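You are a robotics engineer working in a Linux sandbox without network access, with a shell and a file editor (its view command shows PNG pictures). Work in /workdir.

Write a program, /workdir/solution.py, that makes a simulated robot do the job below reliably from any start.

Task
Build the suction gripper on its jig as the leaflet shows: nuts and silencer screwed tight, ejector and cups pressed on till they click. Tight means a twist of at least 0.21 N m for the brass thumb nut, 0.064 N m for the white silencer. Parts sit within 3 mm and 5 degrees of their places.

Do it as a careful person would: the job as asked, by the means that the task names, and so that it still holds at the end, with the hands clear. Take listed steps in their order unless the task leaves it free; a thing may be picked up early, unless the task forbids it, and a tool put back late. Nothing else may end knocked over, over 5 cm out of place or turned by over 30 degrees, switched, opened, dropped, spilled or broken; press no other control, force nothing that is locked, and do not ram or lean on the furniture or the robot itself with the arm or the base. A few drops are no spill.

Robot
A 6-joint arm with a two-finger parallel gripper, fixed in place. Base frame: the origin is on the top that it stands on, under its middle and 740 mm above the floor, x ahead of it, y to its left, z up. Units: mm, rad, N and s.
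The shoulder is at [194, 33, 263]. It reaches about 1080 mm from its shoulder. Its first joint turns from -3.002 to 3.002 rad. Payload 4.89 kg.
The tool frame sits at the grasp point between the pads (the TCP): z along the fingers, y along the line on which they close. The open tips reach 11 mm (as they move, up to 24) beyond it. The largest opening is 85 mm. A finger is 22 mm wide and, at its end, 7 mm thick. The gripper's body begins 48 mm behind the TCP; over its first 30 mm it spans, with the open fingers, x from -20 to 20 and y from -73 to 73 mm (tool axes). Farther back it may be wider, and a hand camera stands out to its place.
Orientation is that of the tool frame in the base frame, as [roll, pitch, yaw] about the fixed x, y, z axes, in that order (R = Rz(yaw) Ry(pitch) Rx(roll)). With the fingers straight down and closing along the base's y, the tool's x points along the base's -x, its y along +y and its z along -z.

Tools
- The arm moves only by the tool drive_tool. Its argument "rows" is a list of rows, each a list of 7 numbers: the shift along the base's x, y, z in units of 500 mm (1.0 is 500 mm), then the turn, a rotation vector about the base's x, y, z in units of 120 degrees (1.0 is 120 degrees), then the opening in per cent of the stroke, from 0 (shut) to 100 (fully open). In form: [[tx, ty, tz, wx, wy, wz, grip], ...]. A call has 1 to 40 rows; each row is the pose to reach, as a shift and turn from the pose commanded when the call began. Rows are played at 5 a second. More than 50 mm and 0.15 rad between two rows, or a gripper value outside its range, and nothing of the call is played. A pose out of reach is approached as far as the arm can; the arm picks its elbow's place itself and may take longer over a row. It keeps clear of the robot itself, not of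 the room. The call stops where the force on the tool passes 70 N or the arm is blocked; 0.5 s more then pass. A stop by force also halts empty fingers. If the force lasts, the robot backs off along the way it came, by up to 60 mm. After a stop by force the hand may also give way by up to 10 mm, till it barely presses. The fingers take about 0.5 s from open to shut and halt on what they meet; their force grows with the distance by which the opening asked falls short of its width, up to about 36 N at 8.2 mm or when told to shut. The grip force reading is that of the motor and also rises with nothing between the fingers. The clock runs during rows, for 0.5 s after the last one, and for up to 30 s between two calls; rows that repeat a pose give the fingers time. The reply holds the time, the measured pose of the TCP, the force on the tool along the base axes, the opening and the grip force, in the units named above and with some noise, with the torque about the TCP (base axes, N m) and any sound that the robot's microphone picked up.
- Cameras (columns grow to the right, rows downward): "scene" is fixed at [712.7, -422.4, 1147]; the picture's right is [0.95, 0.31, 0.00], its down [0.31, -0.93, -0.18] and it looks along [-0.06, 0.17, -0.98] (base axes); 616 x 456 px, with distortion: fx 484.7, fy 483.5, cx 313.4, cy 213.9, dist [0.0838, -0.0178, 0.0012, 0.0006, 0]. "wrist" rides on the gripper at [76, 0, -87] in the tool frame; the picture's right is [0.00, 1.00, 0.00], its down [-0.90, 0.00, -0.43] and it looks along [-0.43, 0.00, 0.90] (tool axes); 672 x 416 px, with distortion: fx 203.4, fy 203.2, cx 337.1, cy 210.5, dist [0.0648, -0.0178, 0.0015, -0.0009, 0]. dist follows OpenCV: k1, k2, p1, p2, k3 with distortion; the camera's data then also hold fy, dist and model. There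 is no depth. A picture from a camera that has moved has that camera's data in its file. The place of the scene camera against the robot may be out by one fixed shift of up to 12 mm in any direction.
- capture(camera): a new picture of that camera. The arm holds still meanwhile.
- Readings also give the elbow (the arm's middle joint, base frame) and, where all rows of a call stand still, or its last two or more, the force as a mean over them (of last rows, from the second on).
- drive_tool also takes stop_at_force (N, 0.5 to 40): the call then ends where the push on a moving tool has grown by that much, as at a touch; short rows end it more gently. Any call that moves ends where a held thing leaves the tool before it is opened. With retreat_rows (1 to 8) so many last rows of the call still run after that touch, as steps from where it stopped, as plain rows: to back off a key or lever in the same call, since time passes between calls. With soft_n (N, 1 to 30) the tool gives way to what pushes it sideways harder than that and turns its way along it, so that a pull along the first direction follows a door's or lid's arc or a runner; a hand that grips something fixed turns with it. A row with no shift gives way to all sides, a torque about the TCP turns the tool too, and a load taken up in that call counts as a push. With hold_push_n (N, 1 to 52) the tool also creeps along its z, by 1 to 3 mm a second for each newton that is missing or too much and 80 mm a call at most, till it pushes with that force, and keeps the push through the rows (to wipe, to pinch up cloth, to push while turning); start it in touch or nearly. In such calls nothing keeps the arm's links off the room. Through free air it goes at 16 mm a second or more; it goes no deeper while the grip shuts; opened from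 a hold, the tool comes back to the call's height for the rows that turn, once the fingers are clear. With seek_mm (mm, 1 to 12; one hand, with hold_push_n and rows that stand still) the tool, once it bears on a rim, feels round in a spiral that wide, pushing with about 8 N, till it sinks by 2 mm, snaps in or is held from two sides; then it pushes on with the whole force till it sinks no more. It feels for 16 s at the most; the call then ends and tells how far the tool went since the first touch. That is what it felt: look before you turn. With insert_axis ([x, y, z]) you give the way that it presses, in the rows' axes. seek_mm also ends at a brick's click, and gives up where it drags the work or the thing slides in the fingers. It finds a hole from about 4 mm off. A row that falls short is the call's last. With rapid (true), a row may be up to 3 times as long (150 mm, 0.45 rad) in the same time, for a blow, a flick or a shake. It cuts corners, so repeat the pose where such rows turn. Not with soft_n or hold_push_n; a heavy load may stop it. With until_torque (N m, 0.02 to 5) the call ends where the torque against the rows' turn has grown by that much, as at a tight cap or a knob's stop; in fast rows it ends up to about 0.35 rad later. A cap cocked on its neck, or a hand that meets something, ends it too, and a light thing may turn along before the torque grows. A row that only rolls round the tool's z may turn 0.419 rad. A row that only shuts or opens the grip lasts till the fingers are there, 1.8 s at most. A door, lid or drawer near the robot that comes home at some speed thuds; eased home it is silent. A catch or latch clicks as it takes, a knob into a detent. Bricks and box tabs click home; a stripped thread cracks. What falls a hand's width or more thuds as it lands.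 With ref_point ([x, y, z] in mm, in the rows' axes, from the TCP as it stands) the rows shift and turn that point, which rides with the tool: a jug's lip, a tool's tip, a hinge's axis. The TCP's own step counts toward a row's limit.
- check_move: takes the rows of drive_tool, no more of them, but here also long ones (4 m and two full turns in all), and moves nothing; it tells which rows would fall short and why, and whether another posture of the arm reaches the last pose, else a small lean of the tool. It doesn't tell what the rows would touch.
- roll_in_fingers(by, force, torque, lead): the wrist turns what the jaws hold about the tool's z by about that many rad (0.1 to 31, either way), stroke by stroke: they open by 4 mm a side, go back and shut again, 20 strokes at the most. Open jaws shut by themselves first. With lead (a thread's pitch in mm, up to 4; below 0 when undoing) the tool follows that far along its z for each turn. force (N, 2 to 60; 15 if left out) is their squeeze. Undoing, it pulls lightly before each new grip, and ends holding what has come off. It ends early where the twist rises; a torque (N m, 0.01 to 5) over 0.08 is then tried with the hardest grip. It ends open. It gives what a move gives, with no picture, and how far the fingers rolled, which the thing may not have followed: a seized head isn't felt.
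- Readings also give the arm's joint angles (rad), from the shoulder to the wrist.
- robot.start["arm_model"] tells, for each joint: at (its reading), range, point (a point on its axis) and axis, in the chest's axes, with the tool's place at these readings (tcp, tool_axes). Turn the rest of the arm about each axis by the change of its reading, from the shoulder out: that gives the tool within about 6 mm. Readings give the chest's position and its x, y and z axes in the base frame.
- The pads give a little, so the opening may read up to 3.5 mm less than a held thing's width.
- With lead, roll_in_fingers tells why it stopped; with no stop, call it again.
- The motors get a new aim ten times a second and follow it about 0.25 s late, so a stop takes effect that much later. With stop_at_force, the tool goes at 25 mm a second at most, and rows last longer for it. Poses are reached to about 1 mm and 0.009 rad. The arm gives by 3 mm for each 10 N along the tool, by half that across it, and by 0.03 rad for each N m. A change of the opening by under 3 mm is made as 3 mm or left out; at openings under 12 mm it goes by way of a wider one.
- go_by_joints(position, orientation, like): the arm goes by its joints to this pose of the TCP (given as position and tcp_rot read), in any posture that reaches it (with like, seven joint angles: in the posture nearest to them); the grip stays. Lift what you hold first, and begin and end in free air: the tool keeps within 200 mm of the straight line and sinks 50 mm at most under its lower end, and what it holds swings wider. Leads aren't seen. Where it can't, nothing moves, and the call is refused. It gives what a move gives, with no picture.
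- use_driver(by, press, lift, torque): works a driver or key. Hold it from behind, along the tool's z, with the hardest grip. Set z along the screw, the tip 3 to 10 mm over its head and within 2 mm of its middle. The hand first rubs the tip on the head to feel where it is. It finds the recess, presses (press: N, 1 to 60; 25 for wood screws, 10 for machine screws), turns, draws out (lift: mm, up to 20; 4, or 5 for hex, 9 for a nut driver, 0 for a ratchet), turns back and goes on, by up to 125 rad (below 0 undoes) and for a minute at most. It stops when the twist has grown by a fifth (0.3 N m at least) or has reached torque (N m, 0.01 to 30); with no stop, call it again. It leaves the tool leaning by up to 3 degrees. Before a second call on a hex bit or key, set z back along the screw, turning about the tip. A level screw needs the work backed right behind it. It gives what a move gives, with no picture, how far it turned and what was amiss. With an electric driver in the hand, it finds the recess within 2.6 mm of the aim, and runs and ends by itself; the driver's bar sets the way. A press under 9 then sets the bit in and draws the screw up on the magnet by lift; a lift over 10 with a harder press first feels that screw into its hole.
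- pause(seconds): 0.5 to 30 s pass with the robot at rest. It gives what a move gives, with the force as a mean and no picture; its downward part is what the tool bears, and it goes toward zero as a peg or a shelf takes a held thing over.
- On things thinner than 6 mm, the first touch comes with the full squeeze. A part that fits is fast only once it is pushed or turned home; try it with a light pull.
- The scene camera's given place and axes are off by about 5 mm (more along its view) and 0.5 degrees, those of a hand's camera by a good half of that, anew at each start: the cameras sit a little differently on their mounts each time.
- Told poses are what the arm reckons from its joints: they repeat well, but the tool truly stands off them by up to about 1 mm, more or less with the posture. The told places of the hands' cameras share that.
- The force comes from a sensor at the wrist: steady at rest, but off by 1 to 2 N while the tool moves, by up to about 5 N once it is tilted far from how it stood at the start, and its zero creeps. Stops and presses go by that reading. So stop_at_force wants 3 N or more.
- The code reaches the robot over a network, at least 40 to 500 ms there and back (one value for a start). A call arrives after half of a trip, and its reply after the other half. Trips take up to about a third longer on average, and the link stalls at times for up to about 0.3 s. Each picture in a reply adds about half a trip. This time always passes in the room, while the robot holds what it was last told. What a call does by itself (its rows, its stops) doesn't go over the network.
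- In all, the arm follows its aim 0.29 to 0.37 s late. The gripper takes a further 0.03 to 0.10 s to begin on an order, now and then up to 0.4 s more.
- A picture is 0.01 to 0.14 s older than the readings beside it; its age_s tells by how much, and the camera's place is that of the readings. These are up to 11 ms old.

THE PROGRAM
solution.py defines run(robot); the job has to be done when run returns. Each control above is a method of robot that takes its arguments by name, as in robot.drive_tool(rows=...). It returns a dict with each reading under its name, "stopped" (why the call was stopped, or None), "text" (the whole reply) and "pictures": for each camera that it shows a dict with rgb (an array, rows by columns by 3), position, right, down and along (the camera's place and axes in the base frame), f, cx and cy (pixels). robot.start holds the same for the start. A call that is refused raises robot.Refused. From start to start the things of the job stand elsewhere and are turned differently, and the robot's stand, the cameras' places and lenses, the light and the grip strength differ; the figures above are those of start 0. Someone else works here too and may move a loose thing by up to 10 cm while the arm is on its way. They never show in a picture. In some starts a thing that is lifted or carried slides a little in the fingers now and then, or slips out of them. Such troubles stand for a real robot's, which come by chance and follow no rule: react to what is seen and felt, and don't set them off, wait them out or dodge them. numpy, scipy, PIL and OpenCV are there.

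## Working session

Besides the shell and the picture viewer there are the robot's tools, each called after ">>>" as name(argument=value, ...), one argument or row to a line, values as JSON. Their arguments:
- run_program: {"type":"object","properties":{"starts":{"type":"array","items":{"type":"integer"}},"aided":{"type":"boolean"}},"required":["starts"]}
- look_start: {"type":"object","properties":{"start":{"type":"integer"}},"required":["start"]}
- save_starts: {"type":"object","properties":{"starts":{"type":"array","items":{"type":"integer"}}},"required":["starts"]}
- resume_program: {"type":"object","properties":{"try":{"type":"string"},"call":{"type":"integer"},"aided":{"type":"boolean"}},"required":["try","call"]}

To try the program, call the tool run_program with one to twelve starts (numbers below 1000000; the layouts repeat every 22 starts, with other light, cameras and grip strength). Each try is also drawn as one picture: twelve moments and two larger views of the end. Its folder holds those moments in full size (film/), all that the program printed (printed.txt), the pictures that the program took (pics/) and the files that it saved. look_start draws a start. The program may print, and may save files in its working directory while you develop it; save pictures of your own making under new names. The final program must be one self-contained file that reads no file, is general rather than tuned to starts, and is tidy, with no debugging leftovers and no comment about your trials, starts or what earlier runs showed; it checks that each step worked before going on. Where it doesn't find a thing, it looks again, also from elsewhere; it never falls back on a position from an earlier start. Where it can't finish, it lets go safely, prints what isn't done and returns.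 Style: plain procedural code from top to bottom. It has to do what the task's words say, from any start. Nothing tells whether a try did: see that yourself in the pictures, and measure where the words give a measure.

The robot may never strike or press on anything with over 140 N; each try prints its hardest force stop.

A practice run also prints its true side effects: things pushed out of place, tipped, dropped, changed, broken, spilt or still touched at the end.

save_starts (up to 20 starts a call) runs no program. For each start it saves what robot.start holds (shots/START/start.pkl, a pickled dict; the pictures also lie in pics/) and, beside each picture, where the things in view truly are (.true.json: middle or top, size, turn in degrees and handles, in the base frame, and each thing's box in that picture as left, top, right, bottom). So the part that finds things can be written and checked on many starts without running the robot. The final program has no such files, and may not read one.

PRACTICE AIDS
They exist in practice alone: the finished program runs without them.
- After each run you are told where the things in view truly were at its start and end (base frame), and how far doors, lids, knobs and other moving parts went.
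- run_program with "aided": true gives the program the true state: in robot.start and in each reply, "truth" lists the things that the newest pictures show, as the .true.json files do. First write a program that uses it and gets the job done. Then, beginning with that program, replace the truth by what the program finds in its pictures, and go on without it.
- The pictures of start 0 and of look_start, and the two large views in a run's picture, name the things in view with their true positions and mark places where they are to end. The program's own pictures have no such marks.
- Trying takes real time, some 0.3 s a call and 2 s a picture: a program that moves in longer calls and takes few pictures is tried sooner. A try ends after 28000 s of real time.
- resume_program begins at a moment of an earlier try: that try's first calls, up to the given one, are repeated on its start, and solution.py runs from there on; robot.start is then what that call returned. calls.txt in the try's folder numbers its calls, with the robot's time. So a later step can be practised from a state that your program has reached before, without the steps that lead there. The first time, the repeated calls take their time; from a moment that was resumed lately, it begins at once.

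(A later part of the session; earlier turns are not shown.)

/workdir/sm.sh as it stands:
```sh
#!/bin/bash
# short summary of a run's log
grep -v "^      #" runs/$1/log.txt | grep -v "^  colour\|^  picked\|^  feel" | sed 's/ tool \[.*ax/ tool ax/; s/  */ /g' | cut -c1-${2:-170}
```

>>> run_program(
  starts=[88,91,92,93,94,96,97,100,104,105,107,109],
  aided=true,
)

```text
start 88: the program ran to its end; ended at 2717 s after 3535 calls; force stops 0; side effects: none; picture: runs/034_start88/film.png
truly, at the start (base frame, mm): gripper spine middle [269.0, -267.0, 20.0], turned 6.0 degrees; black cup rail middle [411.0, -86.0, 23.0], turned 155.0 degrees; yellow buffer sleeve middle [903.0, -221.0, 19.0], turned 70.0 degrees; yellow buffer sleeve middle [1065.0, -18.0, 11.0], turned 21.0 degrees; black cup rail middle [311.0, -90.0, 23.0], turned 4.0 degrees; yellow buffer sleeve middle [789.0, -69.0, 19.0], turned -149.0 degrees; yellow buffer sleeve middle [874.0, -284.0, 11.0], turned 61.0 degrees; brass thumb nut middle [706.0, 6.0, 10.0], turned -165.0 degrees; blue suction cup middle [528.0, 35.0, 17.0], turned 173.0 degrees; blue suction cup middle [934.0, 45.0, 17.0], turned 80.0 degrees; brass thumb nut middle [814.0, 26.0, 8.0], turned 91.0 degrees; blue suction cup middle [830.0, -143.0, 25.0], turned 153.0 degrees; blue suction cup middle [688.0, -287.0, 17.0], turned 25.0 degrees; red vacuum ejector middle [197.0, -116.0, 13.0], turned 25.0 degrees; white silencer middle [857.0, -7.0, 11.0], turned 122.0 degrees; leaflet middle [623.0, 176.0, 133.0], turned 0.0 degrees
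truly, at the end (base frame, mm): gripper spine middle [600.0, -110.0, 60.0], turned 180.0 degrees; black cup rail middle [504.0, -109.0, 79.0], turned 180.0 degrees; yellow buffer sleeve middle [903.0, -221.0, 19.0], turned 70.0 degrees; yellow buffer sleeve middle [931.0, 129.0, 11.0], turned 111.0 degrees; black cup rail middle [694.0, -110.0, 79.0], turned 0.0 degrees; yellow buffer sleeve middle [789.0, -69.0, 19.0], turned -149.0 degrees; yellow buffer sleeve middle [874.0, -284.0, 11.0], turned 61.0 degrees; brass thumb nut middle [695.0, -111.0, 78.0], turned 15.0 degrees; blue suction cup middle [528.0, 35.0, 17.0], turned 173.0 degrees; blue suction cup middle [934.0, 45.0, 17.0], turned 80.0 degrees; brass thumb nut middle [505.0, -109.0, 78.0], turned 35.0 degrees; blue suction cup middle [830.0, -143.0, 25.0], turned 153.0 degrees; blue suction cup middle [688.0, -287.0, 17.0], turned 25.0 degrees; red vacuum ejector middle [600.0, -110.0, 69.0], turned 179.0 degrees; white silencer middle [330.0, 101.0, 17.0], turned 90.0 degrees; leaflet middle [624.0, 179.0, 133.0], turned 0.0 degrees
Trying again: the spine has left the fingers.
Trying again: the rail has left the fingers.
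Trying again: the nut has left the fingers.
Trying again: the ejector has left the fingers.
Trying again: there is no room to move the silencer.
Trying again: there is no room to move the silencer.
Trying again: there is no room to move the silencer.
Trying again: there is no room to move the silencer.
Trying again: there is no room to move the silencer.
Trying again: there is no room to move the silencer.
Trying again: there is no room to move the silencer.
Trying again: there is no room to move the silencer.
Trying again: there is no room to move the silencer.
Trying again: there is no room to move the silencer.
Trying again: there is no room to move the silencer.
Trying again: there is no room to move the silencer.
Giving up: there is no room to move the silencer.
Not fitted: 1 x silencer, 4 x sleeve, 4 x cup.

start 91: the program ran to its end; ended at 2431 s after 1835 calls; force stops 0; side effects: none; picture: runs/034_start91/film.png
truly, at the start (base frame, mm): gripper spine middle [236.0, -405.0, 20.0], turned 8.0 degrees; black cup rail middle [304.0, -247.0, 23.0], turned -3.0 degrees; yellow buffer sleeve middle [892.0, -468.0, 11.0], turned 45.0 degrees; yellow buffer sleeve middle [504.0, -219.0, 21.0], turned 125.0 degrees; black cup rail middle [246.0, -212.0, 23.0], turned 2.0 degrees; yellow buffer sleeve middle [546.0, -296.0, 21.0], turned -116.0 degrees; yellow buffer sleeve middle [819.0, -404.0, 19.0], turned -20.0 degrees; brass thumb nut middle [680.0, -135.0, 8.0], turned 175.0 degrees; blue suction cup middle [791.0, -274.0, 25.0], turned -100.0 degrees; blue suction cup middle [820.0, -469.0, 17.0], turned 25.0 degrees; brass thumb nut middle [653.0, -453.0, 8.0], turned -96.0 degrees; blue suction cup middle [768.0, -161.0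, 17.0], turned -99.0 degrees; blue suction cup middle [1019.0, -287.0, 17.0], turned -98.0 degrees; red vacuum ejector middle [171.0, -258.0, 13.0], turned 100.0 degrees; white silencer middle [937.0, -110.0, 11.0], turned -71.0 degrees; leaflet middle [485.0, 8.0, 133.0], turned 1.0 degrees
truly, at the end (base frame, mm): gripper spine middle [500.0, -260.0, 60.0], turned 0.0 degrees; black cup rail middle [595.0, -260.0, 79.0], turned 0.0 degrees; yellow buffer sleeve middle [405.0, -340.0, 81.0], turned 49.0 degrees; yellow buffer sleeve middle [595.0, -179.0, 81.0], turned 111.0 degrees; black cup rail middle [405.0, -259.0, 79.0], turned 0.0 degrees; yellow buffer sleeve middle [405.0, -180.0, 81.0], turned -113.0 degrees; yellow buffer sleeve middle [595.0, -339.0, 81.0], turned -36.0 degrees; brass thumb nut middle [595.0, -260.0, 78.0], turned -130.0 degrees; blue suction cup middle [595.0, -180.0, 109.0], turned -97.0 degrees; blue suction cup middle [405.0, -179.0, 109.0], turned 24.0 degrees; brass thumb nut middle [405.0, -260.0, 78.0], turned -143.0 degrees; blue suction cup middle [595.0, -340.0, 109.0], turned -114.0 degrees; blue suction cup middle [405.0, -339.0, 109.0], turned -139.0 degrees; red vacuum ejector middle [500.0, -260.0, 69.0], turned -180.0 degrees; white silencer middle [500.0, -260.0, 91.0], turned -85.0 degrees; leaflet middle [791.0, 43.0, 133.0], turned -6.0 degrees
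Trying again: the spine has left the fingers.
Trying again: the nut has left the fingers.
Trying again: the ejector has left the fingers.
Trying again: the silencer has left the fingers.
Trying again: the cup has left the fingers.
Trying again: the leaflet is not where it was.
Trying again: the leaflet is not where it was.
Trying again: the leaflet is not where it was.
Trying again: the leaflet is not where it was.
Trying again: the leaflet is not where it was.
Trying again: the leaflet is not where it was.
Trying again: the leaflet is not where it was.
Trying again: the leaflet is not where it was.
Trying again: the leaflet is not where it was.
Trying again: the leaflet is not where it was.
Trying again: the leaflet is not where it was.
Trying again: the leaflet is not where it was.
Giving up: the leaflet is not where it was.
The gripper is built.

start 92: the program ran to its end; ended at 1677 s after 1389 calls; force stops 0; side effects: none; picture: runs/034_start92/film.png
truly, at the start (base frame, mm): gripper spine middle [278.0, -471.0, 20.0], turned 7.0 degrees; black cup rail middle [364.0, -248.0, 23.0], turned 154.0 degrees; yellow buffer sleeve middle [517.0, -221.0, 21.0], turned 92.0 degrees; yellow buffer sleeve middle [674.0, -273.0, 21.0], turned 142.0 degrees; black cup rail middle [275.0, -295.0, 23.0], turned 0.0 degrees; yellow buffer sleeve middle [884.0, -527.0, 11.0], turned -148.0 degrees; yellow buffer sleeve middle [800.0, -450.0, 19.0], turned 14.0 degrees; brass thumb nut middle [820.0, -397.0, 16.0], turned 11.0 degrees; blue suction cup middle [603.0, -386.0, 27.0], turned -88.0 degrees; blue suction cup middle [852.0, -160.0, 17.0], turned -10.0 degrees; brass thumb nut middle [525.0, -366.0, 18.0], turned -39.0 degrees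; blue suction cup middle [953.0, -320.0, 25.0], turned 162.0 degrees; blue suction cup middle [941.0, -139.0, 17.0], turned 170.0 degrees; red vacuum ejector middle [210.0, -330.0, 13.0], turned 120.0 degrees; white silencer middle [747.0, -394.0, 19.0], turned 17.0 degrees
truly, at the end (base frame, mm): gripper spine middle [550.0, -310.0, 60.0], turned 0.0 degrees; black cup rail middle [456.0, -310.0, 79.0], turned -180.0 degrees; yellow buffer sleeve middle [233.0, -12.0, 11.0], turned 76.0 degrees; yellow buffer sleeve middle [388.0, -115.0, 11.0], turned -136.0 degrees; black cup rail middle [645.0, -310.0, 79.0], turned 0.0 degrees; yellow buffer sleeve middle [639.0, -490.0, 11.0], turned -149.0 degrees; yellow buffer sleeve middle [800.0, -450.0, 19.0], turned 14.0 degrees; brass thumb nut middle [309.0, -430.0, 8.0], turned -144.0 degrees; blue suction cup middle [550.0, -490.0, 17.0], turned -88.0 degrees; blue suction cup middle [852.0, -160.0, 17.0], turned -10.0 degrees; brass thumb nut middle [452.0, -302.0, 82.0], turned -37.0 degrees; blue suction cup middle [760.0, -190.0, 17.0], turned 160.0 degrees; blue suction cup middle [941.0, -139.0, 17.0], turned 170.0 degrees; red vacuum ejector middle [210.0, -330.0, 13.0], turned 120.0 degrees; white silencer middle [133.0, -67.0, 11.0], turned -172.0 degrees; leaflet middle [451.0, 16.0, 133.0], turned 8.0 degrees
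Trying again: the leaflet is not where it was.
Trying again: the spine is not where it was.
Trying again: the spine has left the fingers.
Trying again: the nut has left the fingers.
Trying again: the nut meets something above its place.
Trying again: the nut has left the fingers.
Trying again: the nut has left the fingers.
Trying again: the nut meets something above its place.
Trying again: the nut meets something above its place.
Trying again: the nut meets something above its place.
Trying again: the nut meets something above its place.
Trying again: the nut meets something above its place.
Trying again: the nut meets something above its place.
Trying again: the nut meets something above its place.
Trying again: the nut meets something above its place.
Giving up: the nut meets something above its place.
Not fitted: 2 x nut, 1 x ejector, 1 x silencer, 4 x sleeve, 4 x cup.

start 93: the program ran to its end; ended at 1846 s after 1222 calls; force stops 0; side effects: none; picture: runs/034_start93/film.png
truly, at the start (base frame, mm): gripper spine middle [232.0, -224.0, 20.0], turned -16.0 degrees; black cup rail middle [355.0, -18.0, 23.0], turned 16.0 degrees; yellow buffer sleeve middle [562.0, -228.0, 11.0], turned -88.0 degrees; yellow buffer sleeve middle [664.0, 79.0, 11.0], turned 20.0 degrees; black cup rail middle [273.0, -26.0, 23.0], turned 1.0 degrees; yellow buffer sleeve middle [639.0, -202.0, 11.0], turned -88.0 degrees; yellow buffer sleeve middle [688.0, 33.0, 11.0], turned -118.0 degrees; brass thumb nut middle [498.0, -223.0, 8.0], turned 177.0 degrees; blue suction cup middle [832.0, 130.0, 17.0], turned -170.0 degrees; blue suction cup middle [725.0, -269.0, 17.0], turned -35.0 degrees; brass thumb nut middle [757.0, -200.0, 16.0],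 turned -118.0 degrees; blue suction cup middle [1045.0, -79.0, 17.0], turned 166.0 degrees; blue suction cup middle [727.0, 90.0, 17.0], turned 70.0 degrees; red vacuum ejector middle [173.0, -51.0, 13.0], turned -97.0 degrees; white silencer middle [851.0, -249.0, 11.0], turned 109.0 degrees
truly, at the end (base frame, mm): gripper spine middle [550.0, -60.0, 60.0], turned 0.0 degrees; black cup rail middle [455.0, -60.0, 79.0], turned -1.0 degrees; yellow buffer sleeve middle [646.0, 19.0, 81.0], turned -60.0 degrees; yellow buffer sleeve middle [456.0, 20.0, 81.0], turned 5.0 degrees; black cup rail middle [645.0, -61.0, 79.0], turned -1.0 degrees; yellow buffer sleeve middle [644.0, -140.0, 81.0], turned -89.0 degrees; yellow buffer sleeve middle [453.0, -139.0, 81.0], turned -145.0 degrees; brass thumb nut middle [455.0, -59.0, 78.0], turned 155.0 degrees; blue suction cup middle [453.0, -140.0, 109.0], turned 156.0 degrees; blue suction cup middle [645.0, 19.0, 109.0], turned -5.0 degrees; brass thumb nut middle [645.0, -61.0, 78.0], turned -143.0 degrees; blue suction cup middle [644.0, -141.0, 109.0], turned -134.0 degrees; blue suction cup middle [456.0, 20.0, 109.0], turned 151.0 degrees; red vacuum ejector middle [550.0, -60.0, 69.0], turned 0.0 degrees; white silencer middle [550.0, -60.0, 91.0], turned -85.0 degrees; leaflet middle [535.0, 255.0, 133.0], turned -7.0 degrees
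Trying again: the rail has left the fingers.
Trying again: the ejector has left the fingers.
The gripper is built.

start 94: the program ran to its end; ended at 1794 s after 1148 calls; force stops 0; side effects: none; picture: runs/034_start94/film.png
truly, at the start (base frame, mm): gripper spine middle [440.0, -247.0, 20.0], turned 48.0 degrees; black cup rail middle [328.0, 0.0, 23.0], turned 38.0 degrees; yellow buffer sleeve middle [896.0, 441.0, 11.0], turned -69.0 degrees; yellow buffer sleeve middle [934.0, 270.0, 19.0], turned 85.0 degrees; black cup rail middle [239.0, -61.0, 23.0], turned -163.0 degrees; yellow buffer sleeve middle [596.0, 457.0, 11.0], turned 111.0 degrees; yellow buffer sleeve middle [744.0, 436.0, 11.0], turned -67.0 degrees; brass thumb nut middle [752.0, 332.0, 16.0], turned -45.0 degrees; blue suction cup middle [648.0, 201.0, 17.0], turned -58.0 degrees; blue suction cup middle [704.0, 44.0, 17.0], turned 55.0 degrees; brass thumb nut middle [566.0, 181.0, 18.0], turned -172.0 degrees; blue suction cup middle [825.0, 282.0, 25.0], turned -20.0 degrees; blue suction cup middle [790.0, 197.0, 25.0], turned 112.0 degrees; red vacuum ejector middle [439.0, -111.0, 13.0], turned -17.0 degrees; white silencer middle [908.0, 166.0, 11.0], turned -125.0 degrees
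truly, at the end (base frame, mm): gripper spine middle [537.0, 99.0, 60.0], turned 45.0 degrees; black cup rail middle [470.0, 32.0, 79.0], turned 45.0 degrees; yellow buffer sleeve middle [527.0, -24.0, 81.0], turned -117.0 degrees; yellow buffer sleeve middle [661.0, 109.0, 81.0], turned 71.0 degrees; black cup rail middle [604.0, 166.0, 79.0], turned -135.0 degrees; yellow buffer sleeve middle [548.0, 222.0, 81.0], turned 108.0 degrees; yellow buffer sleeve middle [414.0, 88.0, 81.0], turned -96.0 degrees; brass thumb nut middle [470.0, 32.0, 78.0], turned -114.0 degrees; blue suction cup middle [547.0, 223.0, 109.0], turned -30.0 degrees; blue suction cup middle [527.0, -25.0, 109.0], turned 41.0 degrees; brass thumb nut middle [604.0, 166.0, 78.0], turned 142.0 degrees; blue suction cup middle [413.0, 88.0, 109.0], turned -37.0 degrees; blue suction cup middle [660.0, 110.0, 109.0], turned 98.0 degrees; red vacuum ejector middle [537.0, 99.0, 69.0], turned 45.0 degrees; white silencer middle [537.0, 99.0, 91.0], turned -97.0 degrees; leaflet middle [333.0, 333.0, 133.0], turned 42.0 degrees
Trying again: the sleeve is not where it was.
Trying again: the spine has left the fingers.
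Trying again: the ejector has left the fingers.
Trying again: the sleeve has left the fingers.
Trying again: the cup has slid in the fingers.
The gripper is built.

start 96: the program ran to its end; ended at 2040 s after 1758 calls; force stops 0; side effects: none; picture: runs/034_start96/film.png
truly, at the start (base frame, mm): gripper spine middle [221.0, -404.0, 20.0], turned 2.0 degrees; black cup rail middle [265.0, -179.0, 23.0], turned -25.0 degrees; yellow buffer sleeve middle [678.0, -440.0, 19.0], turned 5.0 degrees; yellow buffer sleeve middle [805.0, -442.0, 19.0], turned 39.0 degrees; black cup rail middle [481.0, -424.0, 23.0], turned -112.0 degrees; yellow buffer sleeve middle [822.0, -314.0, 19.0], turned -100.0 degrees; yellow buffer sleeve middle [873.0, -339.0, 19.0], turned 20.0 degrees; brass thumb nut middle [940.0, -178.0, 8.0], turned -179.0 degrees; blue suction cup middle [850.0, -126.0, 17.0], turned 141.0 degrees; blue suction cup middle [740.0, -138.0, 17.0], turned -47.0 degrees; brass thumb nut middle [760.0, -297.0, 16.0], turned 165.0 degrees; blue suction cup middle [627.0, -132.0, 17.0], turned 156.0 degrees; blue suction cup middle [926.0, -360.0, 25.0], turned -14.0 degrees; red vacuum ejector middle [221.0, -334.0, 13.0], turned 160.0 degrees; white silencer middle [1007.0, -224.0, 11.0], turned 62.0 degrees; leaflet middle [487.0, 58.0, 133.0], turned -2.0 degrees
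truly, at the end (base frame, mm): gripper spine middle [500.0, -260.0, 60.0], turned 0.0 degrees; black cup rail middle [595.0, -259.0, 79.0], turned 0.0 degrees; yellow buffer sleeve middle [595.0, -338.0, 81.0], turned 4.0 degrees; yellow buffer sleeve middle [594.0, -179.0, 81.0], turned 54.0 degrees; black cup rail middle [405.0, -261.0, 79.0], turned -179.0 degrees; yellow buffer sleeve middle [406.0, -341.0, 81.0], turned -145.0 degrees; yellow buffer sleeve middle [404.0, -181.0, 81.0], turned 8.0 degrees; brass thumb nut middle [405.0, -261.0, 78.0], turned 95.0 degrees; blue suction cup middle [594.0, -179.0, 109.0], turned 127.0 degrees; blue suction cup middle [595.0, -339.0, 109.0], turned -71.0 degrees; brass thumb nut middle [595.0, -259.0, 78.0], turned 126.0 degrees; blue suction cup middle [406.0, -341.0, 109.0], turned 111.0 degrees; blue suction cup middle [404.0, -181.0, 109.0], turned -11.0 degrees; red vacuum ejector middle [500.0, -260.0, 69.0], turned -180.0 degrees; white silencer middle [500.0, -260.0, 91.0], turned -131.0 degrees; leaflet middle [488.0, 61.0, 133.0], turned -1.0 degrees
Trying again: the spine has left the fingers.
Trying again: there is no room to move the silencer.
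Trying again: there is no room to move the silencer.
Trying again: there is no room to move the silencer.
Trying again: the rail has left the fingers.
Trying again: the nut has left the fingers.
Trying again: the ejector has left the fingers.
Trying again: the silencer has left the fingers.
Trying again: the sleeve has left the fingers.
Trying again: the cup has left the fingers.
The gripper is built.

start 97: the program ran to its end; ended at 2597 s after 1687 calls; force stops 0; side effects: none; picture: runs/034_start97/film.png
truly, at the start (base frame, mm): gripper spine middle [179.0, -518.0, 20.0], turned -6.0 degrees; black cup rail middle [314.0, -293.0, 23.0], turned -19.0 degrees; yellow buffer sleeve middle [564.0, -508.0, 11.0], turned 56.0 degrees; yellow buffer sleeve middle [1039.0, -354.0, 11.0], turned 33.0 degrees; black cup rail middle [208.0, -323.0, 23.0], turned -2.0 degrees; yellow buffer sleeve middle [899.0, -549.0, 11.0], turned 121.0 degrees; yellow buffer sleeve middle [580.0, -410.0, 21.0], turned 166.0 degrees; brass thumb nut middle [646.0, -279.0, 8.0], turned 3.0 degrees; blue suction cup middle [651.0, -552.0, 17.0], turned -79.0 degrees; blue suction cup middle [758.0, -226.0, 17.0], turned 34.0 degrees; brass thumb nut middle [832.0, -347.0, 16.0], turned 172.0 degrees; blue suction cup middle [920.0, -400.0, 25.0], turned -53.0 degrees; blue suction cup middle [639.0, -464.0, 17.0], turned -54.0 degrees; red vacuum ejector middle [127.0, -446.0, 13.0], turned 14.0 degrees; white silencer middle [532.0, -405.0, 21.0], turned 126.0 degrees; leaflet middle [537.0, -47.0, 133.0], turned -8.0 degrees
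truly, at the end (base frame, mm): gripper spine middle [500.0, -360.0, 60.0], turned 0.0 degrees; black cup rail middle [405.0, -359.0, 79.0], turned 0.0 degrees; yellow buffer sleeve middle [405.0, -280.0, 81.0], turned 55.0 degrees; yellow buffer sleeve middle [404.0, -439.0, 81.0], turned 28.0 degrees; black cup rail middle [595.0, -360.0, 79.0], turned 0.0 degrees; yellow buffer sleeve middle [595.0, -281.0, 81.0], turned 110.0 degrees; yellow buffer sleeve middle [595.0, -440.0, 81.0], turned -180.0 degrees; brass thumb nut middle [595.0, -361.0, 78.0], turned -44.0 degrees; blue suction cup middle [405.0, -279.0, 109.0], turned -75.0 degrees; blue suction cup middle [595.0, -280.0, 109.0], turned 24.0 degrees; brass thumb nut middle [405.0, -359.0, 78.0], turned 114.0 degrees; blue suction cup middle [595.0, -440.0, 109.0], turned -67.0 degrees; blue suction cup middle [405.0, -439.0, 109.0], turned -56.0 degrees; red vacuum ejector middle [500.0, -360.0, 69.0], turned 0.0 degrees; white silencer middle [500.0, -360.0, 91.0], turned 8.0 degrees; leaflet middle [517.0, -39.0, 133.0], turned -8.0 degrees
Trying again: the spine has left the fingers.
Trying again: the fingers did not close on the spine.
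Trying again: the rail has left the fingers.
Trying again: the nut has left the fingers.
Trying again: the silencer has left the fingers.
Trying again: the sleeve has left the fingers.
The gripper is built.

start 100: the program ran to its end; ended at 1260 s after 1044 calls; force stops 0; side effects: none; picture: runs/034_start100/film.png
truly, at the start (base frame, mm): gripper spine middle [208.0, -485.0, 20.0], turned -10.0 degrees; black cup rail middle [271.0, -317.0, 23.0], turned 0.0 degrees; yellow buffer sleeve middle [877.0, -344.0, 19.0], turned -43.0 degrees; yellow buffer sleeve middle [639.0, -515.0, 11.0], turned -54.0 degrees; black cup rail middle [201.0, -241.0, 23.0], turned 0.0 degrees; yellow buffer sleeve middle [843.0, -173.0, 11.0], turned 47.0 degrees; yellow buffer sleeve middle [493.0, -459.0, 11.0], turned 175.0 degrees; brass thumb nut middle [404.0, -251.0, 18.0], turned -123.0 degrees; blue suction cup middle [644.0, -407.0, 25.0], turned 93.0 degrees; blue suction cup middle [858.0, -415.0, 25.0], turned -110.0 degrees; brass thumb nut middle [390.0, -465.0, 8.0], turned -55.0 degrees; blue suction cup middle [581.0, -453.0, 17.0], turned -98.0 degrees; blue suction cup middle [649.0, -210.0, 17.0], turned -85.0 degrees; red vacuum ejector middle [38.0, -238.0, 13.0], turned -38.0 degrees; white silencer middle [501.0, -518.0, 11.0], turned -32.0 degrees; leaflet middle [463.0, -44.0, 133.0], turned -7.0 degrees
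truly, at the end (base frame, mm): gripper spine middle [450.0, -310.0, 60.0], turned 0.0 degrees; black cup rail middle [604.0, -342.0, 23.0], turned 0.0 degrees; yellow buffer sleeve middle [877.0, -344.0, 19.0], turned -43.0 degrees; yellow buffer sleeve middle [639.0, -515.0, 11.0], turned -54.0 degrees; black cup rail middle [545.0, -310.0, 79.0], turned 0.0 degrees; yellow buffer sleeve middle [843.0, -173.0, 11.0], turned 47.0 degrees; yellow buffer sleeve middle [493.0, -459.0, 11.0], turned 175.0 degrees; blue suction cup middle [666.0, -397.0, 25.0], turned 111.0 degrees; blue suction cup middle [858.0, -415.0, 25.0], turned -110.0 degrees; brass thumb nut middle [390.0, -465.0, 8.0], turned -55.0 degrees; blue suction cup middle [587.0, -477.0, 17.0], turned -140.0 degrees; blue suction cup middle [649.0, -210.0, 17.0], turned -85.0 degrees; red vacuum ejector middle [38.0, -238.0, 13.0], turned -38.0 degrees; white silencer middle [542.0, -490.0, 17.0], turned -62.0 degrees; leaflet middle [463.0, -17.0, 133.0], turned -6.0 degrees
Trying again: the leaflet is not where it was.
Trying again: the leaflet is not where it was.
Trying again: the spine has left the fingers.
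Trying again: the rail has left the fingers.
Trying again: there is no room to move the rail.
Trying again: there is no room to move the rail.
Trying again: there is no room to move the rail.
Trying again: there is no room to move the rail.
Trying again: there is no room to move the rail.
Trying again: there is no room to move the rail.
Trying again: there is no room to move the rail.
Trying again: there is no room to move the rail.
Trying again: there is no room to move the rail.
Trying again: there is no room to move the rail.
Trying again: there is no room to move the rail.
Trying again: there is no room to move the rail.
Giving up: there is no room to move the rail.
Not fitted: 1 x rail, 2 x nut, 1 x ejector, 1 x silencer, 4 x sleeve, 4 x cup.

start 104: the program ran to its end; ended at 2916 s after 2420 calls; force stops 0; side effects: none; picture: runs/034_start104/film.png
truly, at the start (base frame, mm): gripper spine middle [204.0, -496.0, 20.0], turned 5.0 degrees; black cup rail middle [253.0, -301.0, 23.0], turned -175.0 degrees; yellow buffer sleeve middle [306.0, -342.0, 10.0], turned -100.0 degrees; yellow buffer sleeve middle [480.0, -273.0, 21.0], turned 159.0 degrees; black cup rail middle [179.0, -237.0, 23.0], turned 5.0 degrees; yellow buffer sleeve middle [568.0, -487.0, 11.0], turned -86.0 degrees; yellow buffer sleeve middle [944.0, -266.0, 11.0], turned -50.0 degrees; brass thumb nut middle [701.0, -174.0, 8.0], turned -86.0 degrees; blue suction cup middle [454.0, -386.0, 27.0], turned -76.0 degrees; blue suction cup middle [452.0, -179.0, 17.0], turned 113.0 degrees; brass thumb nut middle [773.0, -331.0, 16.0], turned 80.0 degrees; blue suction cup middle [618.0, -172.0, 17.0], turned 92.0 degrees; blue suction cup middle [1002.0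, -377.0, 17.0], turned 106.0 degrees; red vacuum ejector middle [96.0, -280.0, 13.0], turned 4.0 degrees; white silencer middle [772.0, -255.0, 19.0], turned -133.0 degrees; leaflet middle [456.0, -21.0, 133.0], turned 4.0 degrees
truly, at the end (base frame, mm): gripper spine middle [450.0, -310.0, 60.0], turned 0.0 degrees; black cup rail middle [544.0, -311.0, 79.0], turned 180.0 degrees; yellow buffer sleeve middle [241.0, -106.0, 11.0], turned -108.0 degrees; black cup rail middle [355.0, -309.0, 79.0], turned 0.0 degrees; yellow buffer sleeve middle [568.0, -487.0, 11.0], turned -86.0 degrees; yellow buffer sleeve middle [944.0, -266.0, 11.0], turned -50.0 degrees; brass thumb nut middle [355.0, -309.0, 78.0], turned -143.0 degrees; blue suction cup middle [424.0, -487.0, 17.0], turned -86.0 degrees; blue suction cup middle [452.0, -179.0, 17.0], turned 113.0 degrees; brass thumb nut middle [545.0, -311.0, 78.0], turned 25.0 degrees; blue suction cup middle [618.0, -172.0, 17.0], turned 92.0 degrees; blue suction cup middle [960.0, -190.0, 17.0], turned 106.0 degrees; red vacuum ejector middle [450.0, -310.0, 69.0], turned -1.0 degrees; white silencer middle [476.0, -321.0, 99.0], turned 114.0 degrees; leaflet middle [455.0, -18.0, 133.0], turned 4.0 degrees
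Trying again: the spine has left the fingers.
Trying again: the spine has left the fingers.
Trying again: the rail has left the fingers.
Trying again: the fingers met something above the nut.
Trying again: the nut has left the fingers.
Trying again: the ejector has left the fingers.
Trying again: the silencer has left the fingers.
Trying again: there is no room to move the silencer.
Trying again: there is no room to move the silencer.
Trying again: there is no room to move the silencer.
Trying again: there is no room to move the silencer.
Trying again: there is no room to move the silencer.
Trying again: there is no room to move the silencer.
Trying again: there is no room to move the silencer.
Trying again: there is no room to move the silencer.
Trying again: there is no room to move the silencer.
Trying again: there is no room to move the silencer.
Trying again: there is no room to move the silencer.
Giving up: there is no room to move the silencer.
Not fitted: 1 x silencer, 4 x sleeve, 4 x cup.

start 105: the program ran to its end; ended at 3367 s after 2201 calls; force stops 0; side effects: none; picture: runs/034_start105/film.png
truly, at the start (base frame, mm): gripper spine middle [305.0, -301.0, 20.0], turned -8.0 degrees; black cup rail middle [361.0, -100.0, 23.0], turned 6.0 degrees; yellow buffer sleeve middle [741.0, -359.0, 11.0], turned -132.0 degrees; yellow buffer sleeve middle [875.0, -357.0, 11.0], turned -160.0 degrees; black cup rail middle [276.0, -138.0, 23.0], turned -2.0 degrees; yellow buffer sleeve middle [725.0, -99.0, 19.0], turned 29.0 degrees; yellow buffer sleeve middle [867.0, -245.0, 19.0], turned 74.0 degrees; brass thumb nut middle [1023.0, -124.0, 8.0], turned 39.0 degrees; blue suction cup middle [480.0, -311.0, 17.0], turned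 109.0 degrees; blue suction cup middle [648.0, -279.0, 17.0], turned -15.0 degrees; brass thumb nut middle [857.0, -180.0, 16.0], turned 17.0 degrees; blue suction cup middle [764.0, -40.0, 17.0], turned -114.0 degrees; blue suction cup middle [833.0, -60.0, 17.0], turned -12.0 degrees; white silencer middle [653.0, -349.0, 11.0], turned 92.0 degrees; parts board middle [855.0, -200.0, 10.0], turned 0.0 degrees
truly, at the end (base frame, mm): gripper spine middle [550.0, -160.0, 60.0], turned 0.0 degrees; black cup rail middle [455.0, -159.0, 79.0], turned 179.0 degrees; yellow buffer sleeve middle [457.0, -79.0, 81.0], turned -134.0 degrees; yellow buffer sleeve middle [453.0, -239.0, 81.0], turned -176.0 degrees; black cup rail middle [644.0, -160.0, 79.0], turned 180.0 degrees; yellow buffer sleeve middle [645.0, -81.0, 81.0], turned 31.0 degrees; brass thumb nut middle [455.0, -159.0, 78.0], turned 22.0 degrees; blue suction cup middle [645.0, -80.0, 109.0], turned 138.0 degrees; blue suction cup middle [453.0, -239.0, 109.0], turned -62.0 degrees; brass thumb nut middle [645.0, -161.0, 78.0], turned -25.0 degrees; blue suction cup middle [456.0, -79.0, 109.0], turned -129.0 degrees; blue suction cup middle [644.0, -240.0, 109.0], turned -26.0 degrees; red vacuum ejector middle [550.0, -160.0, 69.0], turned 180.0 degrees; white silencer middle [550.0, -160.0, 91.0], turned -1.0 degrees; parts board middle [855.0, -200.0, 10.0], turned 0.0 degrees; leaflet middle [656.0, 136.0, 133.0], turned 8.0 degrees
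Trying again: something lies where the cup was to go.
Trying again: the spine has left the fingers.
Trying again: the rail has left the fingers.
Trying again: the nut has left the fingers.
Trying again: the nut meets something above its place.
Trying again: the nut meets something above its place.
Trying again: the nut meets something above its place.
Trying again: the nut meets something above its place.
Trying again: the nut meets something above its place.
Trying again: the nut does not screw in.
Trying again: the nut does not screw in.
Trying again: the ejector has left the fingers.
Trying again: the silencer has left the fingers.
Trying again: the sleeve has left the fingers.
Trying again: the cup has left the fingers.
The gripper is built.

start 107: the program ran to its end; ended at 1982 s after 1471 calls; force stops 0; side effects: none; picture: runs/034_start107/film.png
truly, at the start (base frame, mm): gripper spine middle [502.0, -158.0, 20.0], turned 59.0 degrees; black cup rail middle [432.0, 97.0, 23.0], turned -135.0 degrees; yellow buffer sleeve middle [794.0, 126.0, 11.0], turned -126.0 degrees; yellow buffer sleeve middle [669.0, 50.0, 10.0], turned -137.0 degrees; black cup rail middle [417.0, 6.0, 23.0], turned 57.0 degrees; yellow buffer sleeve middle [856.0, 139.0, 11.0], turned -28.0 degrees; yellow buffer sleeve middle [764.0, 187.0, 21.0], turned 95.0 degrees; brass thumb nut middle [688.0, 186.0, 18.0], turned 3.0 degrees; blue suction cup middle [969.0, 540.0, 17.0], turned 83.0 degrees; blue suction cup middle [566.0, 194.0, 27.0], turned -57.0 degrees; brass thumb nut middle [760.0, 552.0, 8.0], turned 119.0 degrees; blue suction cup middle [938.0, 357.0, 25.0], turned 30.0 degrees; blue suction cup middle [915.0, 219.0, 17.0], turned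 -157.0 degrees; red vacuum ejector middle [324.0, -104.0, 13.0], turned 52.0 degrees; white silencer middle [762.0, 44.0, 11.0], turned -101.0 degrees
truly, at the end (base frame, mm): 
Trying again: the spine has left the fingers.
Trying again: the fingers met something above the spine.
Trying again: no loose spine is to be found.
Trying again: no loose spine is to be found.
Trying again: no loose spine is to be found.
Giving up: no loose spine is to be found.
Not fitted: 1 x spine, 2 x rail, 2 x nut, 1 x ejector, 1 x silencer, 4 x sleeve, 4 x cup.

start 109: the program ran to its end; ended at 1978 s after 1675 calls; force stops 0; side effects: none; picture: runs/034_start109/film.png
truly, at the start (base frame, mm): gripper spine middle [396.0, -129.0, 20.0], turned 161.0 degrees; black cup rail middle [418.0, 117.0, 23.0], turned -9.0 degrees; yellow buffer sleeve middle [614.0, -134.0, 11.0], turned -13.0 degrees; yellow buffer sleeve middle [1076.0, 147.0, 11.0], turned -8.0 degrees; black cup rail middle [319.0, 185.0, 23.0], turned -22.0 degrees; yellow buffer sleeve middle [786.0, -154.0, 11.0], turned 27.0 degrees; yellow buffer sleeve middle [838.0, -14.0, 19.0], turned -16.0 degrees; brass thumb nut middle [820.0, 159.0, 8.0], turned 143.0 degrees; blue suction cup middle [538.0, -1.0, 27.0], turned -126.0 degrees; blue suction cup middle [615.0, 86.0, 27.0], turned -86.0 degrees; brass thumb nut middle [718.0, -158.0, 8.0], turned 136.0 degrees; blue suction cup middle [1014.0, -106.0, 25.0], turned -108.0 degrees; blue suction cup middle [951.0, 18.0, 25.0], turned -132.0 degrees; red vacuum ejector middle [186.0, 106.0, 13.0], turned 29.0 degrees; white silencer middle [760.0, -30.0, 11.0], turned -170.0 degrees
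truly, at the end (base frame, mm): gripper spine middle [600.0, 40.0, 60.0], turned 180.0 degrees; black cup rail middle [695.0, 40.0, 79.0], turned 0.0 degrees; yellow buffer sleeve middle [695.0, 120.0, 81.0], turned 14.0 degrees; yellow buffer sleeve middle [506.0, 120.0, 81.0], turned -124.0 degrees; black cup rail middle [505.0, 40.0, 79.0], turned 0.0 degrees; yellow buffer sleeve middle [505.0, -40.0, 81.0], turned 27.0 degrees; yellow buffer sleeve middle [694.0, -40.0, 81.0], turned -16.0 degrees; brass thumb nut middle [695.0, 39.0, 78.0], turned 92.0 degrees; blue suction cup middle [695.0, 120.0, 109.0], turned 24.0 degrees; blue suction cup middle [506.0, 120.0, 109.0], turned -97.0 degrees; brass thumb nut middle [505.0, 41.0, 78.0], turned 116.0 degrees; blue suction cup middle [505.0, -40.0, 109.0], turned -108.0 degrees; blue suction cup middle [694.0, -40.0, 109.0], turned -132.0 degrees; red vacuum ejector middle [600.0, 40.0, 69.0], turned 180.0 degrees; white silencer middle [600.0, 40.0, 91.0], turned -42.0 degrees; leaflet middle [692.0, 315.0, 133.0], turned -7.0 degrees
Trying again: the fingers did not close on the cup.
Trying again: the rail has left the fingers.
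Trying again: the nut has left the fingers.
Trying again: the ejector has left the fingers.
Trying again: the silencer has left the fingers.
Trying again: the sleeve has left the fingers.
The gripper is built.
```

```bash
cd /workdir; cat a.txt; ./sm.sh 034_start88 230 | head -90
```

```text
030_start73 (194, 197) silencer T90 err 1.3 dT -6 0.25=0.54*0.32
030_start73 (423, 426) silencer T0 err 1.0 dT 0 0.33=0.52*0.42
030_start79 (133, 137) silencer T94 err 1.3 dT 1 0.32=0.61*0.40
030_start86 (181, 184) cup T0 err 2.8 dT 7 0.59=0.86*0.61
124 cases 4 bad 864 s
== find_bench call 0 t0 real 0
 calibrate True [ 600.2 -109.9 0. ] y-0.2 ax[0. 0. 1.] eye [ 1.65 -1.15 -4.91] [-0.24 0.07 0.71]
 leaflet True [626.6 74.1 0. ] y1.0 ax[0. 0. 1.] -> [625. 80.8 0.6] y0.2 ax[-0. 0. 1.]
 scan: rail[411 -86 22] T0 0.77=0.85*0.68 err[ 0.3 0.3 -0.5] T0 | cup[ 687 -287 16] T0 0.73=0.84*0.72 err[-0.5 0. -0.5] T0 | sleeve[1065 -18 11] T0 0.72=0.87*0.66 err[ 0.3 -0.1 0.1] T0 | cup[528 35 17] T0 0.70=0.85*0.66 err[ 0.5 0
== lay_out call 76 t71.9 real 275
 scan: sleeve[1065 -18 11] T0 0.80=0.93*0.72 err[ 0.2 -0.2 -0.2] T0
 pick sleeve[1065 -18 11] T0 0.80=0.93*0.72 err[ 0.2 -0.2 -0.2] T0 tool ax[ 0.37 -0.13 -0.92] open 33
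 in_hand moved [-0.3 0. 0. ] [ 0. 0. -0.] err[-0.1 0.5 0.2] T0
 let go sleeve [931.3 129.3 -0.3] y90.0 ax[ 0. -0. 1.] tool ax [ 0.13 0.37 -0.92]
 scan: nut[706 6 10] T17 0.67=0.84*0.68 err[0.1 0.4 0.1] T16
 pick nut[706 6 10] T17 0.67=0.84*0.68 err[0.1 0.4 0.1] T16 tool ax[ 0.11 -0.24 -0.96] open 42
 in_hand moved [-0.4 0.1 0. ] [ 0. 0. -0.] err[-0.2 -0.7 -0.2] T1
 let go nut [301.1 191.5 -0.1] y-99.3 ax[0. 0. 1.] tool ax [-0.01 -0.15 -0.99]
 scan: nut[814 26 8] T0 0.74=0.88*0.68 err[ 0.1 0.3 -0.1] T0 | sleeve[789 -69 19] T0 0.72=0.87*0.66 err[-0. 0.4 -0.1] T0 | silencer[857 -6 11] T90 0.40=0.72*0.38 err[ 0.3 0.6 -0.2] T90
 pick silencer[857 -6 11] T90 0.40=0.72*0.38 err[ 0.3 0.6 -0.2] T90 tool ax[-0.28 0.49 -0.83] open 28
 in_hand moved [-0.3 -0. 0. ] [-0. 0. 0.] err[-0.2 -1. 0.2] T1
 let go silencer [330.6 101. 0.1] y-21.9 ax[0. 0. 1.] tool ax [ 0.01 -0.82 -0.57]
== mount spine call 193 t290.9 real 680
 scan: spine[ 269 -267 20] T0 0.66=0.79*0.58 err[ 0. 0.2 -0.5] T0
 pick spine[ 269 -267 20] T0 0.66=0.79*0.58 err[ 0. 0.2 -0.5] T0 tool ax[ 0. -0. -1.] open 56
 in_hand moved [-0.1 0.1 -0. ] [ 0. -0.1 0.2] err[ 0.4 0.7 -0. ] T0
 plan {'spine': 'C', 'rail': 'A', 'nut': 'D', 'ejector': 'C', 'silencer': 'E', 'sleeve': 'C', 'cup': 'E'}
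 in after 3 calls at [ 0.4 0. -0.2]
 SABOTAGE C spine [ 600.7 -109.9 39.8] y179.9 ax[-0.01 0. 1. ]
!! Trying again: the spine has left the fingers.
 scan: rail[411 -86 23] T0 0.76=0.81*0.72 err[ 0.2 0.5 -0.1] T0 | cup[ 687 -287 17] T0 0.75=0.84*0.75 err[-0.8 0.2 -0.3] T0 | nut[814 26 8] T0 0.70=0.82*0.71 err[ 0.5 -0.5 0.1] T0 | sleeve[789 -69 19] T0 0.70=0.82*0.69 err[ 0.2 -0
 left_at spine spine[ 600 -110 60] T0 0.56=0.78*0.58 err[ 0.4 0.1 -0.1] T0 [ 0.25 -0.05 0.43]
== mount rail call 260 t419.9 real 1210
 scan: rail[411 -86 22] T0 0.75=0.86*0.63 err[ 0.2 0.1 -0.6] T0
 pick rail[411 -86 22] T0 0.75=0.86*0.63 err[ 0.2 0.1 -0.6] T0 tool ax[-0. 0. -1.] open 42
 in_hand moved [ 0.3 0.3 -0. ] [-0.1 0.1 0.1] err[-0.4 -0.1 -1.1] T0
 SABOTAGE A rail [ 505. -110.1 93.6] y90.0 ax[0. 0. 1.]
!! Trying again: the rail has left the fingers.
 scan: rail[311 -90 23] T0 0.75=0.87*0.61 err[0.4 0.2 0.2] T0 | cup[ 687 -287 17] T0 0.65=0.77*0.68 err[-1. -0.4 -0.2] T0 | cup[529 34 17] T0 0.62=0.82*0.57 err[ 1. -0.5 -0.3] T0 | rail[ 505 -110 79] T0 0.57=0.66*0.61 err[ 0.1 0.2
 left_at rail rail[ 505 -110 78] T0 0.53=0.71*0.61 err[ 0.4 0.1 -1.4] T0 [ 0.55 0.11 -1.24]
== mount rail call 387 t539.4 real 1533
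 scan: rail[311 -90 23] T0 0.79=0.87*0.68 err[-0.2 -0.1 -0.4] T0
 pick rail[311 -90 23] T0 0.79=0.87*0.68 err[-0.2 -0.1 -0.4] T0 tool ax[-0.01 0.2 -0.98] open 42
 in_hand moved [0.1 0.1 0. ] [ 0. -0. 0.1] err[-0.3 0.6 -0.5] T0
 let go rail [ 360.6 -109.7 -0.2] y153.0 ax[ 0. -0. 1.] tool ax [-0.18 0.09 -0.98]
 scan: rail[ 361 -110 22] T0 0.79=0.87*0.68 err[-0.1 0.1 -0.5] T0
 pick rail[ 361 -110 22] T0 0.79=0.87*0.68 err[-0.1 0.1 -0.5] T0 tool ax[-0. -0. -1.] open 42
 in_hand moved [ 0.5 0.5 -0. ] [-0.1 0. 0.2] err[-0.1 0.4 -1.2] T0
 in after 3 calls at [ 0.4 0.2 -0.5]
 let go rail [ 695.4 -109.3 55.4] y90.2 ax[0. 0. 1.] tool ax [-0.01 -0. -1. ]
== mount nut call 456 t634.7 real 1649
 scan: nut[814 26 8] T0 0.77=0.85*0.77 err[ 0.2 0.3 -0.2] T0
 pick nut[814 26 8] T0 0.77=0.85*0.77 err[ 0.2 0.3 -0.2] T0 tool ax[-0. 0. -1.] open 42
 in_hand moved [0. 0.1 0. ] [0. 0. 0.] err[ 0.2 -0.1 -0.8] T1
 SABOTAGE D nut [ 505.1 -109.2 81.9] y-30.1 ax[ 0. -0.01 1. ]
!! Trying again: the nut has left the fingers.
 scan: cup[529 35 17] T0 0.70=0.84*0.67 err[ 1. -0.2 -0.2] T0 | cup[ 687 -287 17] T0 0.62=0.73*0.71 err[-0.9 -0.2 -0.2] T0
 left_at nut nut[ 505 -110 85] T0 0.65=0.80*0.70 err[ 0.3 -0.1 0.3] T0 [-0.01 -0.34 7.25]
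 pick nut[ 505 -110 85] T0 0.65=0.80*0.70 err[ 0.3 -0.1 0.3] T0 tool ax[-0. 0. -1.] open 42
 screwed 7.2
== mount nut call 608 t908.4 real 1965
 scan: nut[301 192 8] T0 0.74=0.86*0.72 err[ 0.3 0. -0.2] T0
 pick nut[301 192 8] T0 0.74=0.86*0.72 err[ 0.3 0. -0.2] T0 tool ax[-0. 0. -1.] open 42
 in_hand moved [-0.5 0.1 -0. ] [ 0. -0. -0.] err[ 0.5 -0.2 -0.1] T0
 in after 3 calls at [ 0.1 -0.2 7.2]
 screwed 7.3
== mount ejector call 649 t1127.2 real 2198
 scan: ejector[ 197 -116 13] T0 0.76=0.86*0.65 err[ 0.1 0.1 -0.2] T0
 pick ejector[ 197 -116 13] T0 0.76=0.86*0.65 err[ 0.1 0.1 -0.2] T0 tool ax[-0.51 -0.24 -0.83] open 42
 in_hand moved [-0.3 0.3 0. ] [ 0. -0.1 0.1] err[-1.3 -0.5 -0.2] T0
 let go ejector [ 240.2 -229.5 -0.4] y-4.9 ax[0. 0. 1.] tool ax [-0.56 0.05 -0.83]
 scan: ejector[ 241 -229 13] T0 0.81=0.86*0.72 err[ 0.3 0.1 -0.2] T0
 pick ejector[ 241 -229 13] T0 0.81=0.86*0.72 err[ 0.3 0.1 -0.2] T0 tool ax[ 0. 0. -1.] open 42
 in_hand moved [-0.3 0.2 0. ] [ 0. -0.1 0.1] err[0.6 0.3 0.2] T0
 in after 3 calls at [ 0.2 -0.3 1.1]
 SABOTAGE C ejector [ 599.9 -109.9 57.1] y179.4 ax[ 0.01 -0.01 1. ]
!! Trying again: the ejector has left the fingers.
 scan: cup[ 687 -287 17] T0 0.79=0.87*0.77 err[-0.7 0.2 -0.3] T0 | sleeve[789 -69 19] T0 0.75=0.87*0.70 err[ 0.1 -0.5 -0.1] T0 | cup[529 35 17] T0 0.63=0.77*0.65 err[ 0.7 0. -0.1] T0 | ejector[ 602 -116 82] T34 0.26=0.52*0.35 err[
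 left_at ejector ejector[ 600 -110 70] T0 0.64=0.85*0.62 err[-0.2 -0.1 0.1] T0 [-0.12 -0.36 1.13]
 pick ejector[ 600 -110 70] T0 0.64=0.85*0.62 err[-0.2 -0.1 0.1] T0 tool ax[ 0. 0. -1.] open 42
 let go ejector [ 600.4 -110. 55.8] y-0.5 ax[-0. -0. 1.] tool ax [ 0. 0. -1.]
== mount silencer call 868 t1319.4 real 2428
 scan: 
 scan: 
 scan: 
!! Trying again: there is no room to move the silencer.
== carry_leaflet call 1096 t1440.4 real 2593
 leaflet True [625. 80.8 0.6] y0.2 ax[-0. 0. 1.] -> [623.5 79.3 1.1] y-0.0 ax[-0. 0. 1.]
 leaflet True [674.8 79.8 0. ] y-0.0 ax[0. 0. 1.] -> [677.4 80.9 -0.2] y-0.2 ax[ 0. -0. 1.]
 scan: 
 scan: 
 scan: 
!! Trying again: there is no room to move the silencer.
 scan: 
 scan: 
```

```bash
cd /workdir && grep -h "leaflet" runs/034_start91/log.txt | cut -c1-200; grep -h "leaflet" runs/034_start92/log.txt runs/034_start100/log.txt | cut -c1-200; grep -h " check " runs/034*/log.txt | sed 's/#[0-9]*//' | awk '{print length($0), $0}' | sort -rn | head -5 | cut -c1-200; grep -c " check " runs/034*/log.txt
```

```text
  leaflet True [495.8 -90.7   0. ] y1.8 ax[0. 0. 1.] -> [486.1 -86.3   0.3] y1.9 ax[ 0.01 -0.01  1.  ]
== carry_leaflet  call 82 t107.7 real 284
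  leaflet True [486.1 -86.3   0.3] y1.9 ax[ 0.01 -0.01  1.  ] -> [488.3 -88.5   0.4] y1.6 ax[ 0.01 -0.01  1.  ]
  leaflet True [807.1 -84.7   0. ] y1.9 ax[0. 0. 1.] -> [826.1 -84.7  -0.3] y2.2 ax[ 0. -0.  1.]
  leaflet True [826.1 -84.7  -0.3] y2.2 ax[ 0. -0.  1.] -> [818.6 -82.9   0.4] y2.3 ax[ 0.   -0.01  1.  ]
  leaflet True [806.3 -85.1   0. ] y1.9 ax[0. 0. 1.] -> [816.5 -85.7  -0.4] y2.2 ax[ 0. -0.  1.]
== carry_leaflet  call 1680 t2282.1 real 3505
  leaflet False [816.5 -85.7  -0.4] y2.2 ax[ 0. -0.  1.] -> [816.5 -85.7  -0.4] y2.2 ax[ 0. -0.  1.]
!! Trying again: the leaflet is not where it was.
  leaflet False [585.  -35.4   0. ] y-5.5 ax[0. 0. 1.] -> [585.  -35.4   0. ] y-5.5 ax[0. 0. 1.]
!! Trying again: the leaflet is not where it was.
  leaflet False [496.5  29.4   0. ] y-8.7 ax[0. 0. 1.] -> [496.5  29.4   0. ] y-8.7 ax[0. 0. 1.]
!! Trying again: the leaflet is not where it was.
  leaflet False [528.   15.8   0. ] y-8.1 ax[0. 0. 1.] -> [528.   15.8   0. ] y-8.1 ax[0. 0. 1.]
!! Trying again: the leaflet is not where it was.
  leaflet False [514.6  23.9   0. ] y-8.7 ax[0. 0. 1.] -> [514.6  23.9   0. ] y-8.7 ax[0. 0. 1.]
!! Trying again: the leaflet is not where it was.
  leaflet False [519.8  24.2   0. ] y-11.3 ax[0. 0. 1.] -> [519.8  24.2   0. ] y-11.3 ax[0. 0. 1.]
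!! Trying again: the leaflet is not where it was.
  leaflet False [515.6  21.3   0. ] y-9.4 ax[0. 0. 1.] -> [515.6  21.3   0. ] y-9.4 ax[0. 0. 1.]
!! Trying again: the leaflet is not where it was.
  leaflet False [519.3  28.9   0. ] y-13.2 ax[0. 0. 1.] -> [519.3  28.9   0. ] y-13.2 ax[0. 0. 1.]
!! Trying again: the leaflet is not where it was.
  leaflet False [520.7   0.6   0. ] y-12.5 ax[0. 0. 1.] -> [520.7   0.6   0. ] y-12.5 ax[0. 0. 1.]
!! Trying again: the leaflet is not where it was.
  leaflet False [513.1  37.5   0. ] y-11.9 ax[0. 0. 1.] -> [513.1  37.5   0. ] y-11.9 ax[0. 0. 1.]
!! Trying again: the leaflet is not where it was.
  leaflet False [ 493.  -147.1    0. ] y-3.6 ax[0. 0. 1.] -> [ 493.  -147.1    0. ] y-3.6 ax[0. 0. 1.]
!! Trying again: the leaflet is not where it was.
  leaflet False [585.3 -40.9   0. ] y-2.4 ax[0. 0. 1.] -> [585.3 -40.9   0. ] y-2.4 ax[0. 0. 1.]
!! Trying again: the leaflet is not where it was.
!! Giving up: the leaflet is not where it was.
  leaflet False [472.1 -80.8   0. ] y8.0 ax[0. 0. 1.] -> [472.1 -80.8   0. ] y8.0 ax[0. 0. 1.]
== carry_leaflet  call 89 t103.4 real 303
  leaflet False [472.1 -80.8   0. ] y8.0 ax[0. 0. 1.] -> [472.1 -80.8   0. ] y8.0 ax[0. 0. 1.]
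!! Trying again: the leaflet is not where it was.
  leaflet True [476.9 -95.7   0. ] y8.2 ax[0. 0. 1.] -> [473.7 -93.9   0.8] y8.2 ax[-0.  0.  1.]
  leaflet True [793.9 -80.8   0. ] y8.3 ax[0. 0. 1.] -> [802.9 -77.9  -0.3] y8.5 ax[ 0. -0.  1.]
== carry_leaflet  call 1361 t1638.7 real 2930
  leaflet True [802.9 -77.9  -0.3] y8.5 ax[ 0. -0.  1.] -> [800.9 -76.6  -0.4] y8.5 ax[ 0. -0.  1.]
  leaflet True [473.8 -80.9   0. ] y8.2 ax[0. 0. 1.] -> [464.9 -80.6  -0.4] y8.1 ax[ 0. -0.  1.]
  leaflet False [ 454. -115.    0.] y-5.3 ax[0. 0. 1.] -> [ 454. -115.    0.] y-5.3 ax[0. 0. 1.]
== carry_leaflet  call 89 t105.6 real 400
  leaflet False [ 454. -115.    0.] y-5.3 ax[0. 0. 1.] -> [ 454. -115.    0.] y-5.3 ax[0. 0. 1.]
!! Trying again: the leaflet is not where it was.
  leaflet False [489.8 -78.6   0. ] y4.7 ax[0. 0. 1.] -> [489.8 -78.6   0. ] y4.7 ax[0. 0. 1.]
!! Trying again: the leaflet is not where it was.
  leaflet True [ 457.  -142.3    0. ] y-6.1 ax[0. 0. 1.] -> [ 453.  -139.3    0.5] y-6.3 ax[-0.  0.  1.]
  leaflet True [ 773.8 -113.9    0. ] y-5.6 ax[0. 0. 1.] -> [ 785.7 -113.    -0.4] y-5.4 ax[-0. -0.  1.]
== carry_leaflet  call 1015 t1215.0 real 2760
  leaflet True [ 785.7 -113.    -0.4] y-5.4 ax[-0. -0.  1.] -> [ 775.5 -110.8    0.8] y-5.6 ax[-0.   -0.01  1.  ]
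  leaflet True [ 454.8 -116.     0. ] y-5.3 ax[0. 0. 1.] -> [ 455.5 -114.3   -0.3] y-5.2 ax[-0. -0.  1.]
166        check 25 would fall short: row 21, 22, 23, 24, 25 (row 21: the arm would meet the robot's body; short by 2.0 mm and 0.105 rad; another posture of the arm reach
166        check 25 would fall short: row 21, 22, 23, 24, 25 (row 21: the arm would meet the robot's body; short by 2.0 mm and 0.105 rad; another posture of the arm reach
166        check 25 would fall short: row 21, 22, 23, 24, 25 (row 21: the arm would meet the robot's body; short by 2.0 mm and 0.105 rad; another posture of the arm reach
166        check 25 would fall short: row 21, 22, 23, 24, 25 (row 21: the arm would meet the robot's body; short by 2.0 mm and 0.105 rad; another posture of the arm reach
166        check 24 would fall short: row 15, 16, 17, 18, 19, 20, 21, 22, 23, 24 (row 15: the arm would meet the robot's body; short by 1.0 mm and 0.105 rad; another post
runs/034_start100/log.txt:0
runs/034_start104/log.txt:7
runs/034_start105/log.txt:0
runs/034_start107/log.txt:0
runs/034_start109/log.txt:0
runs/034_start88/log.txt:0
runs/034_start91/log.txt:2
runs/034_start92/log.txt:0
runs/034_start93/log.txt:0
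runs/034_start94/log.txt:0
runs/034_start96/log.txt:0
runs/034_start97/log.txt:0
```

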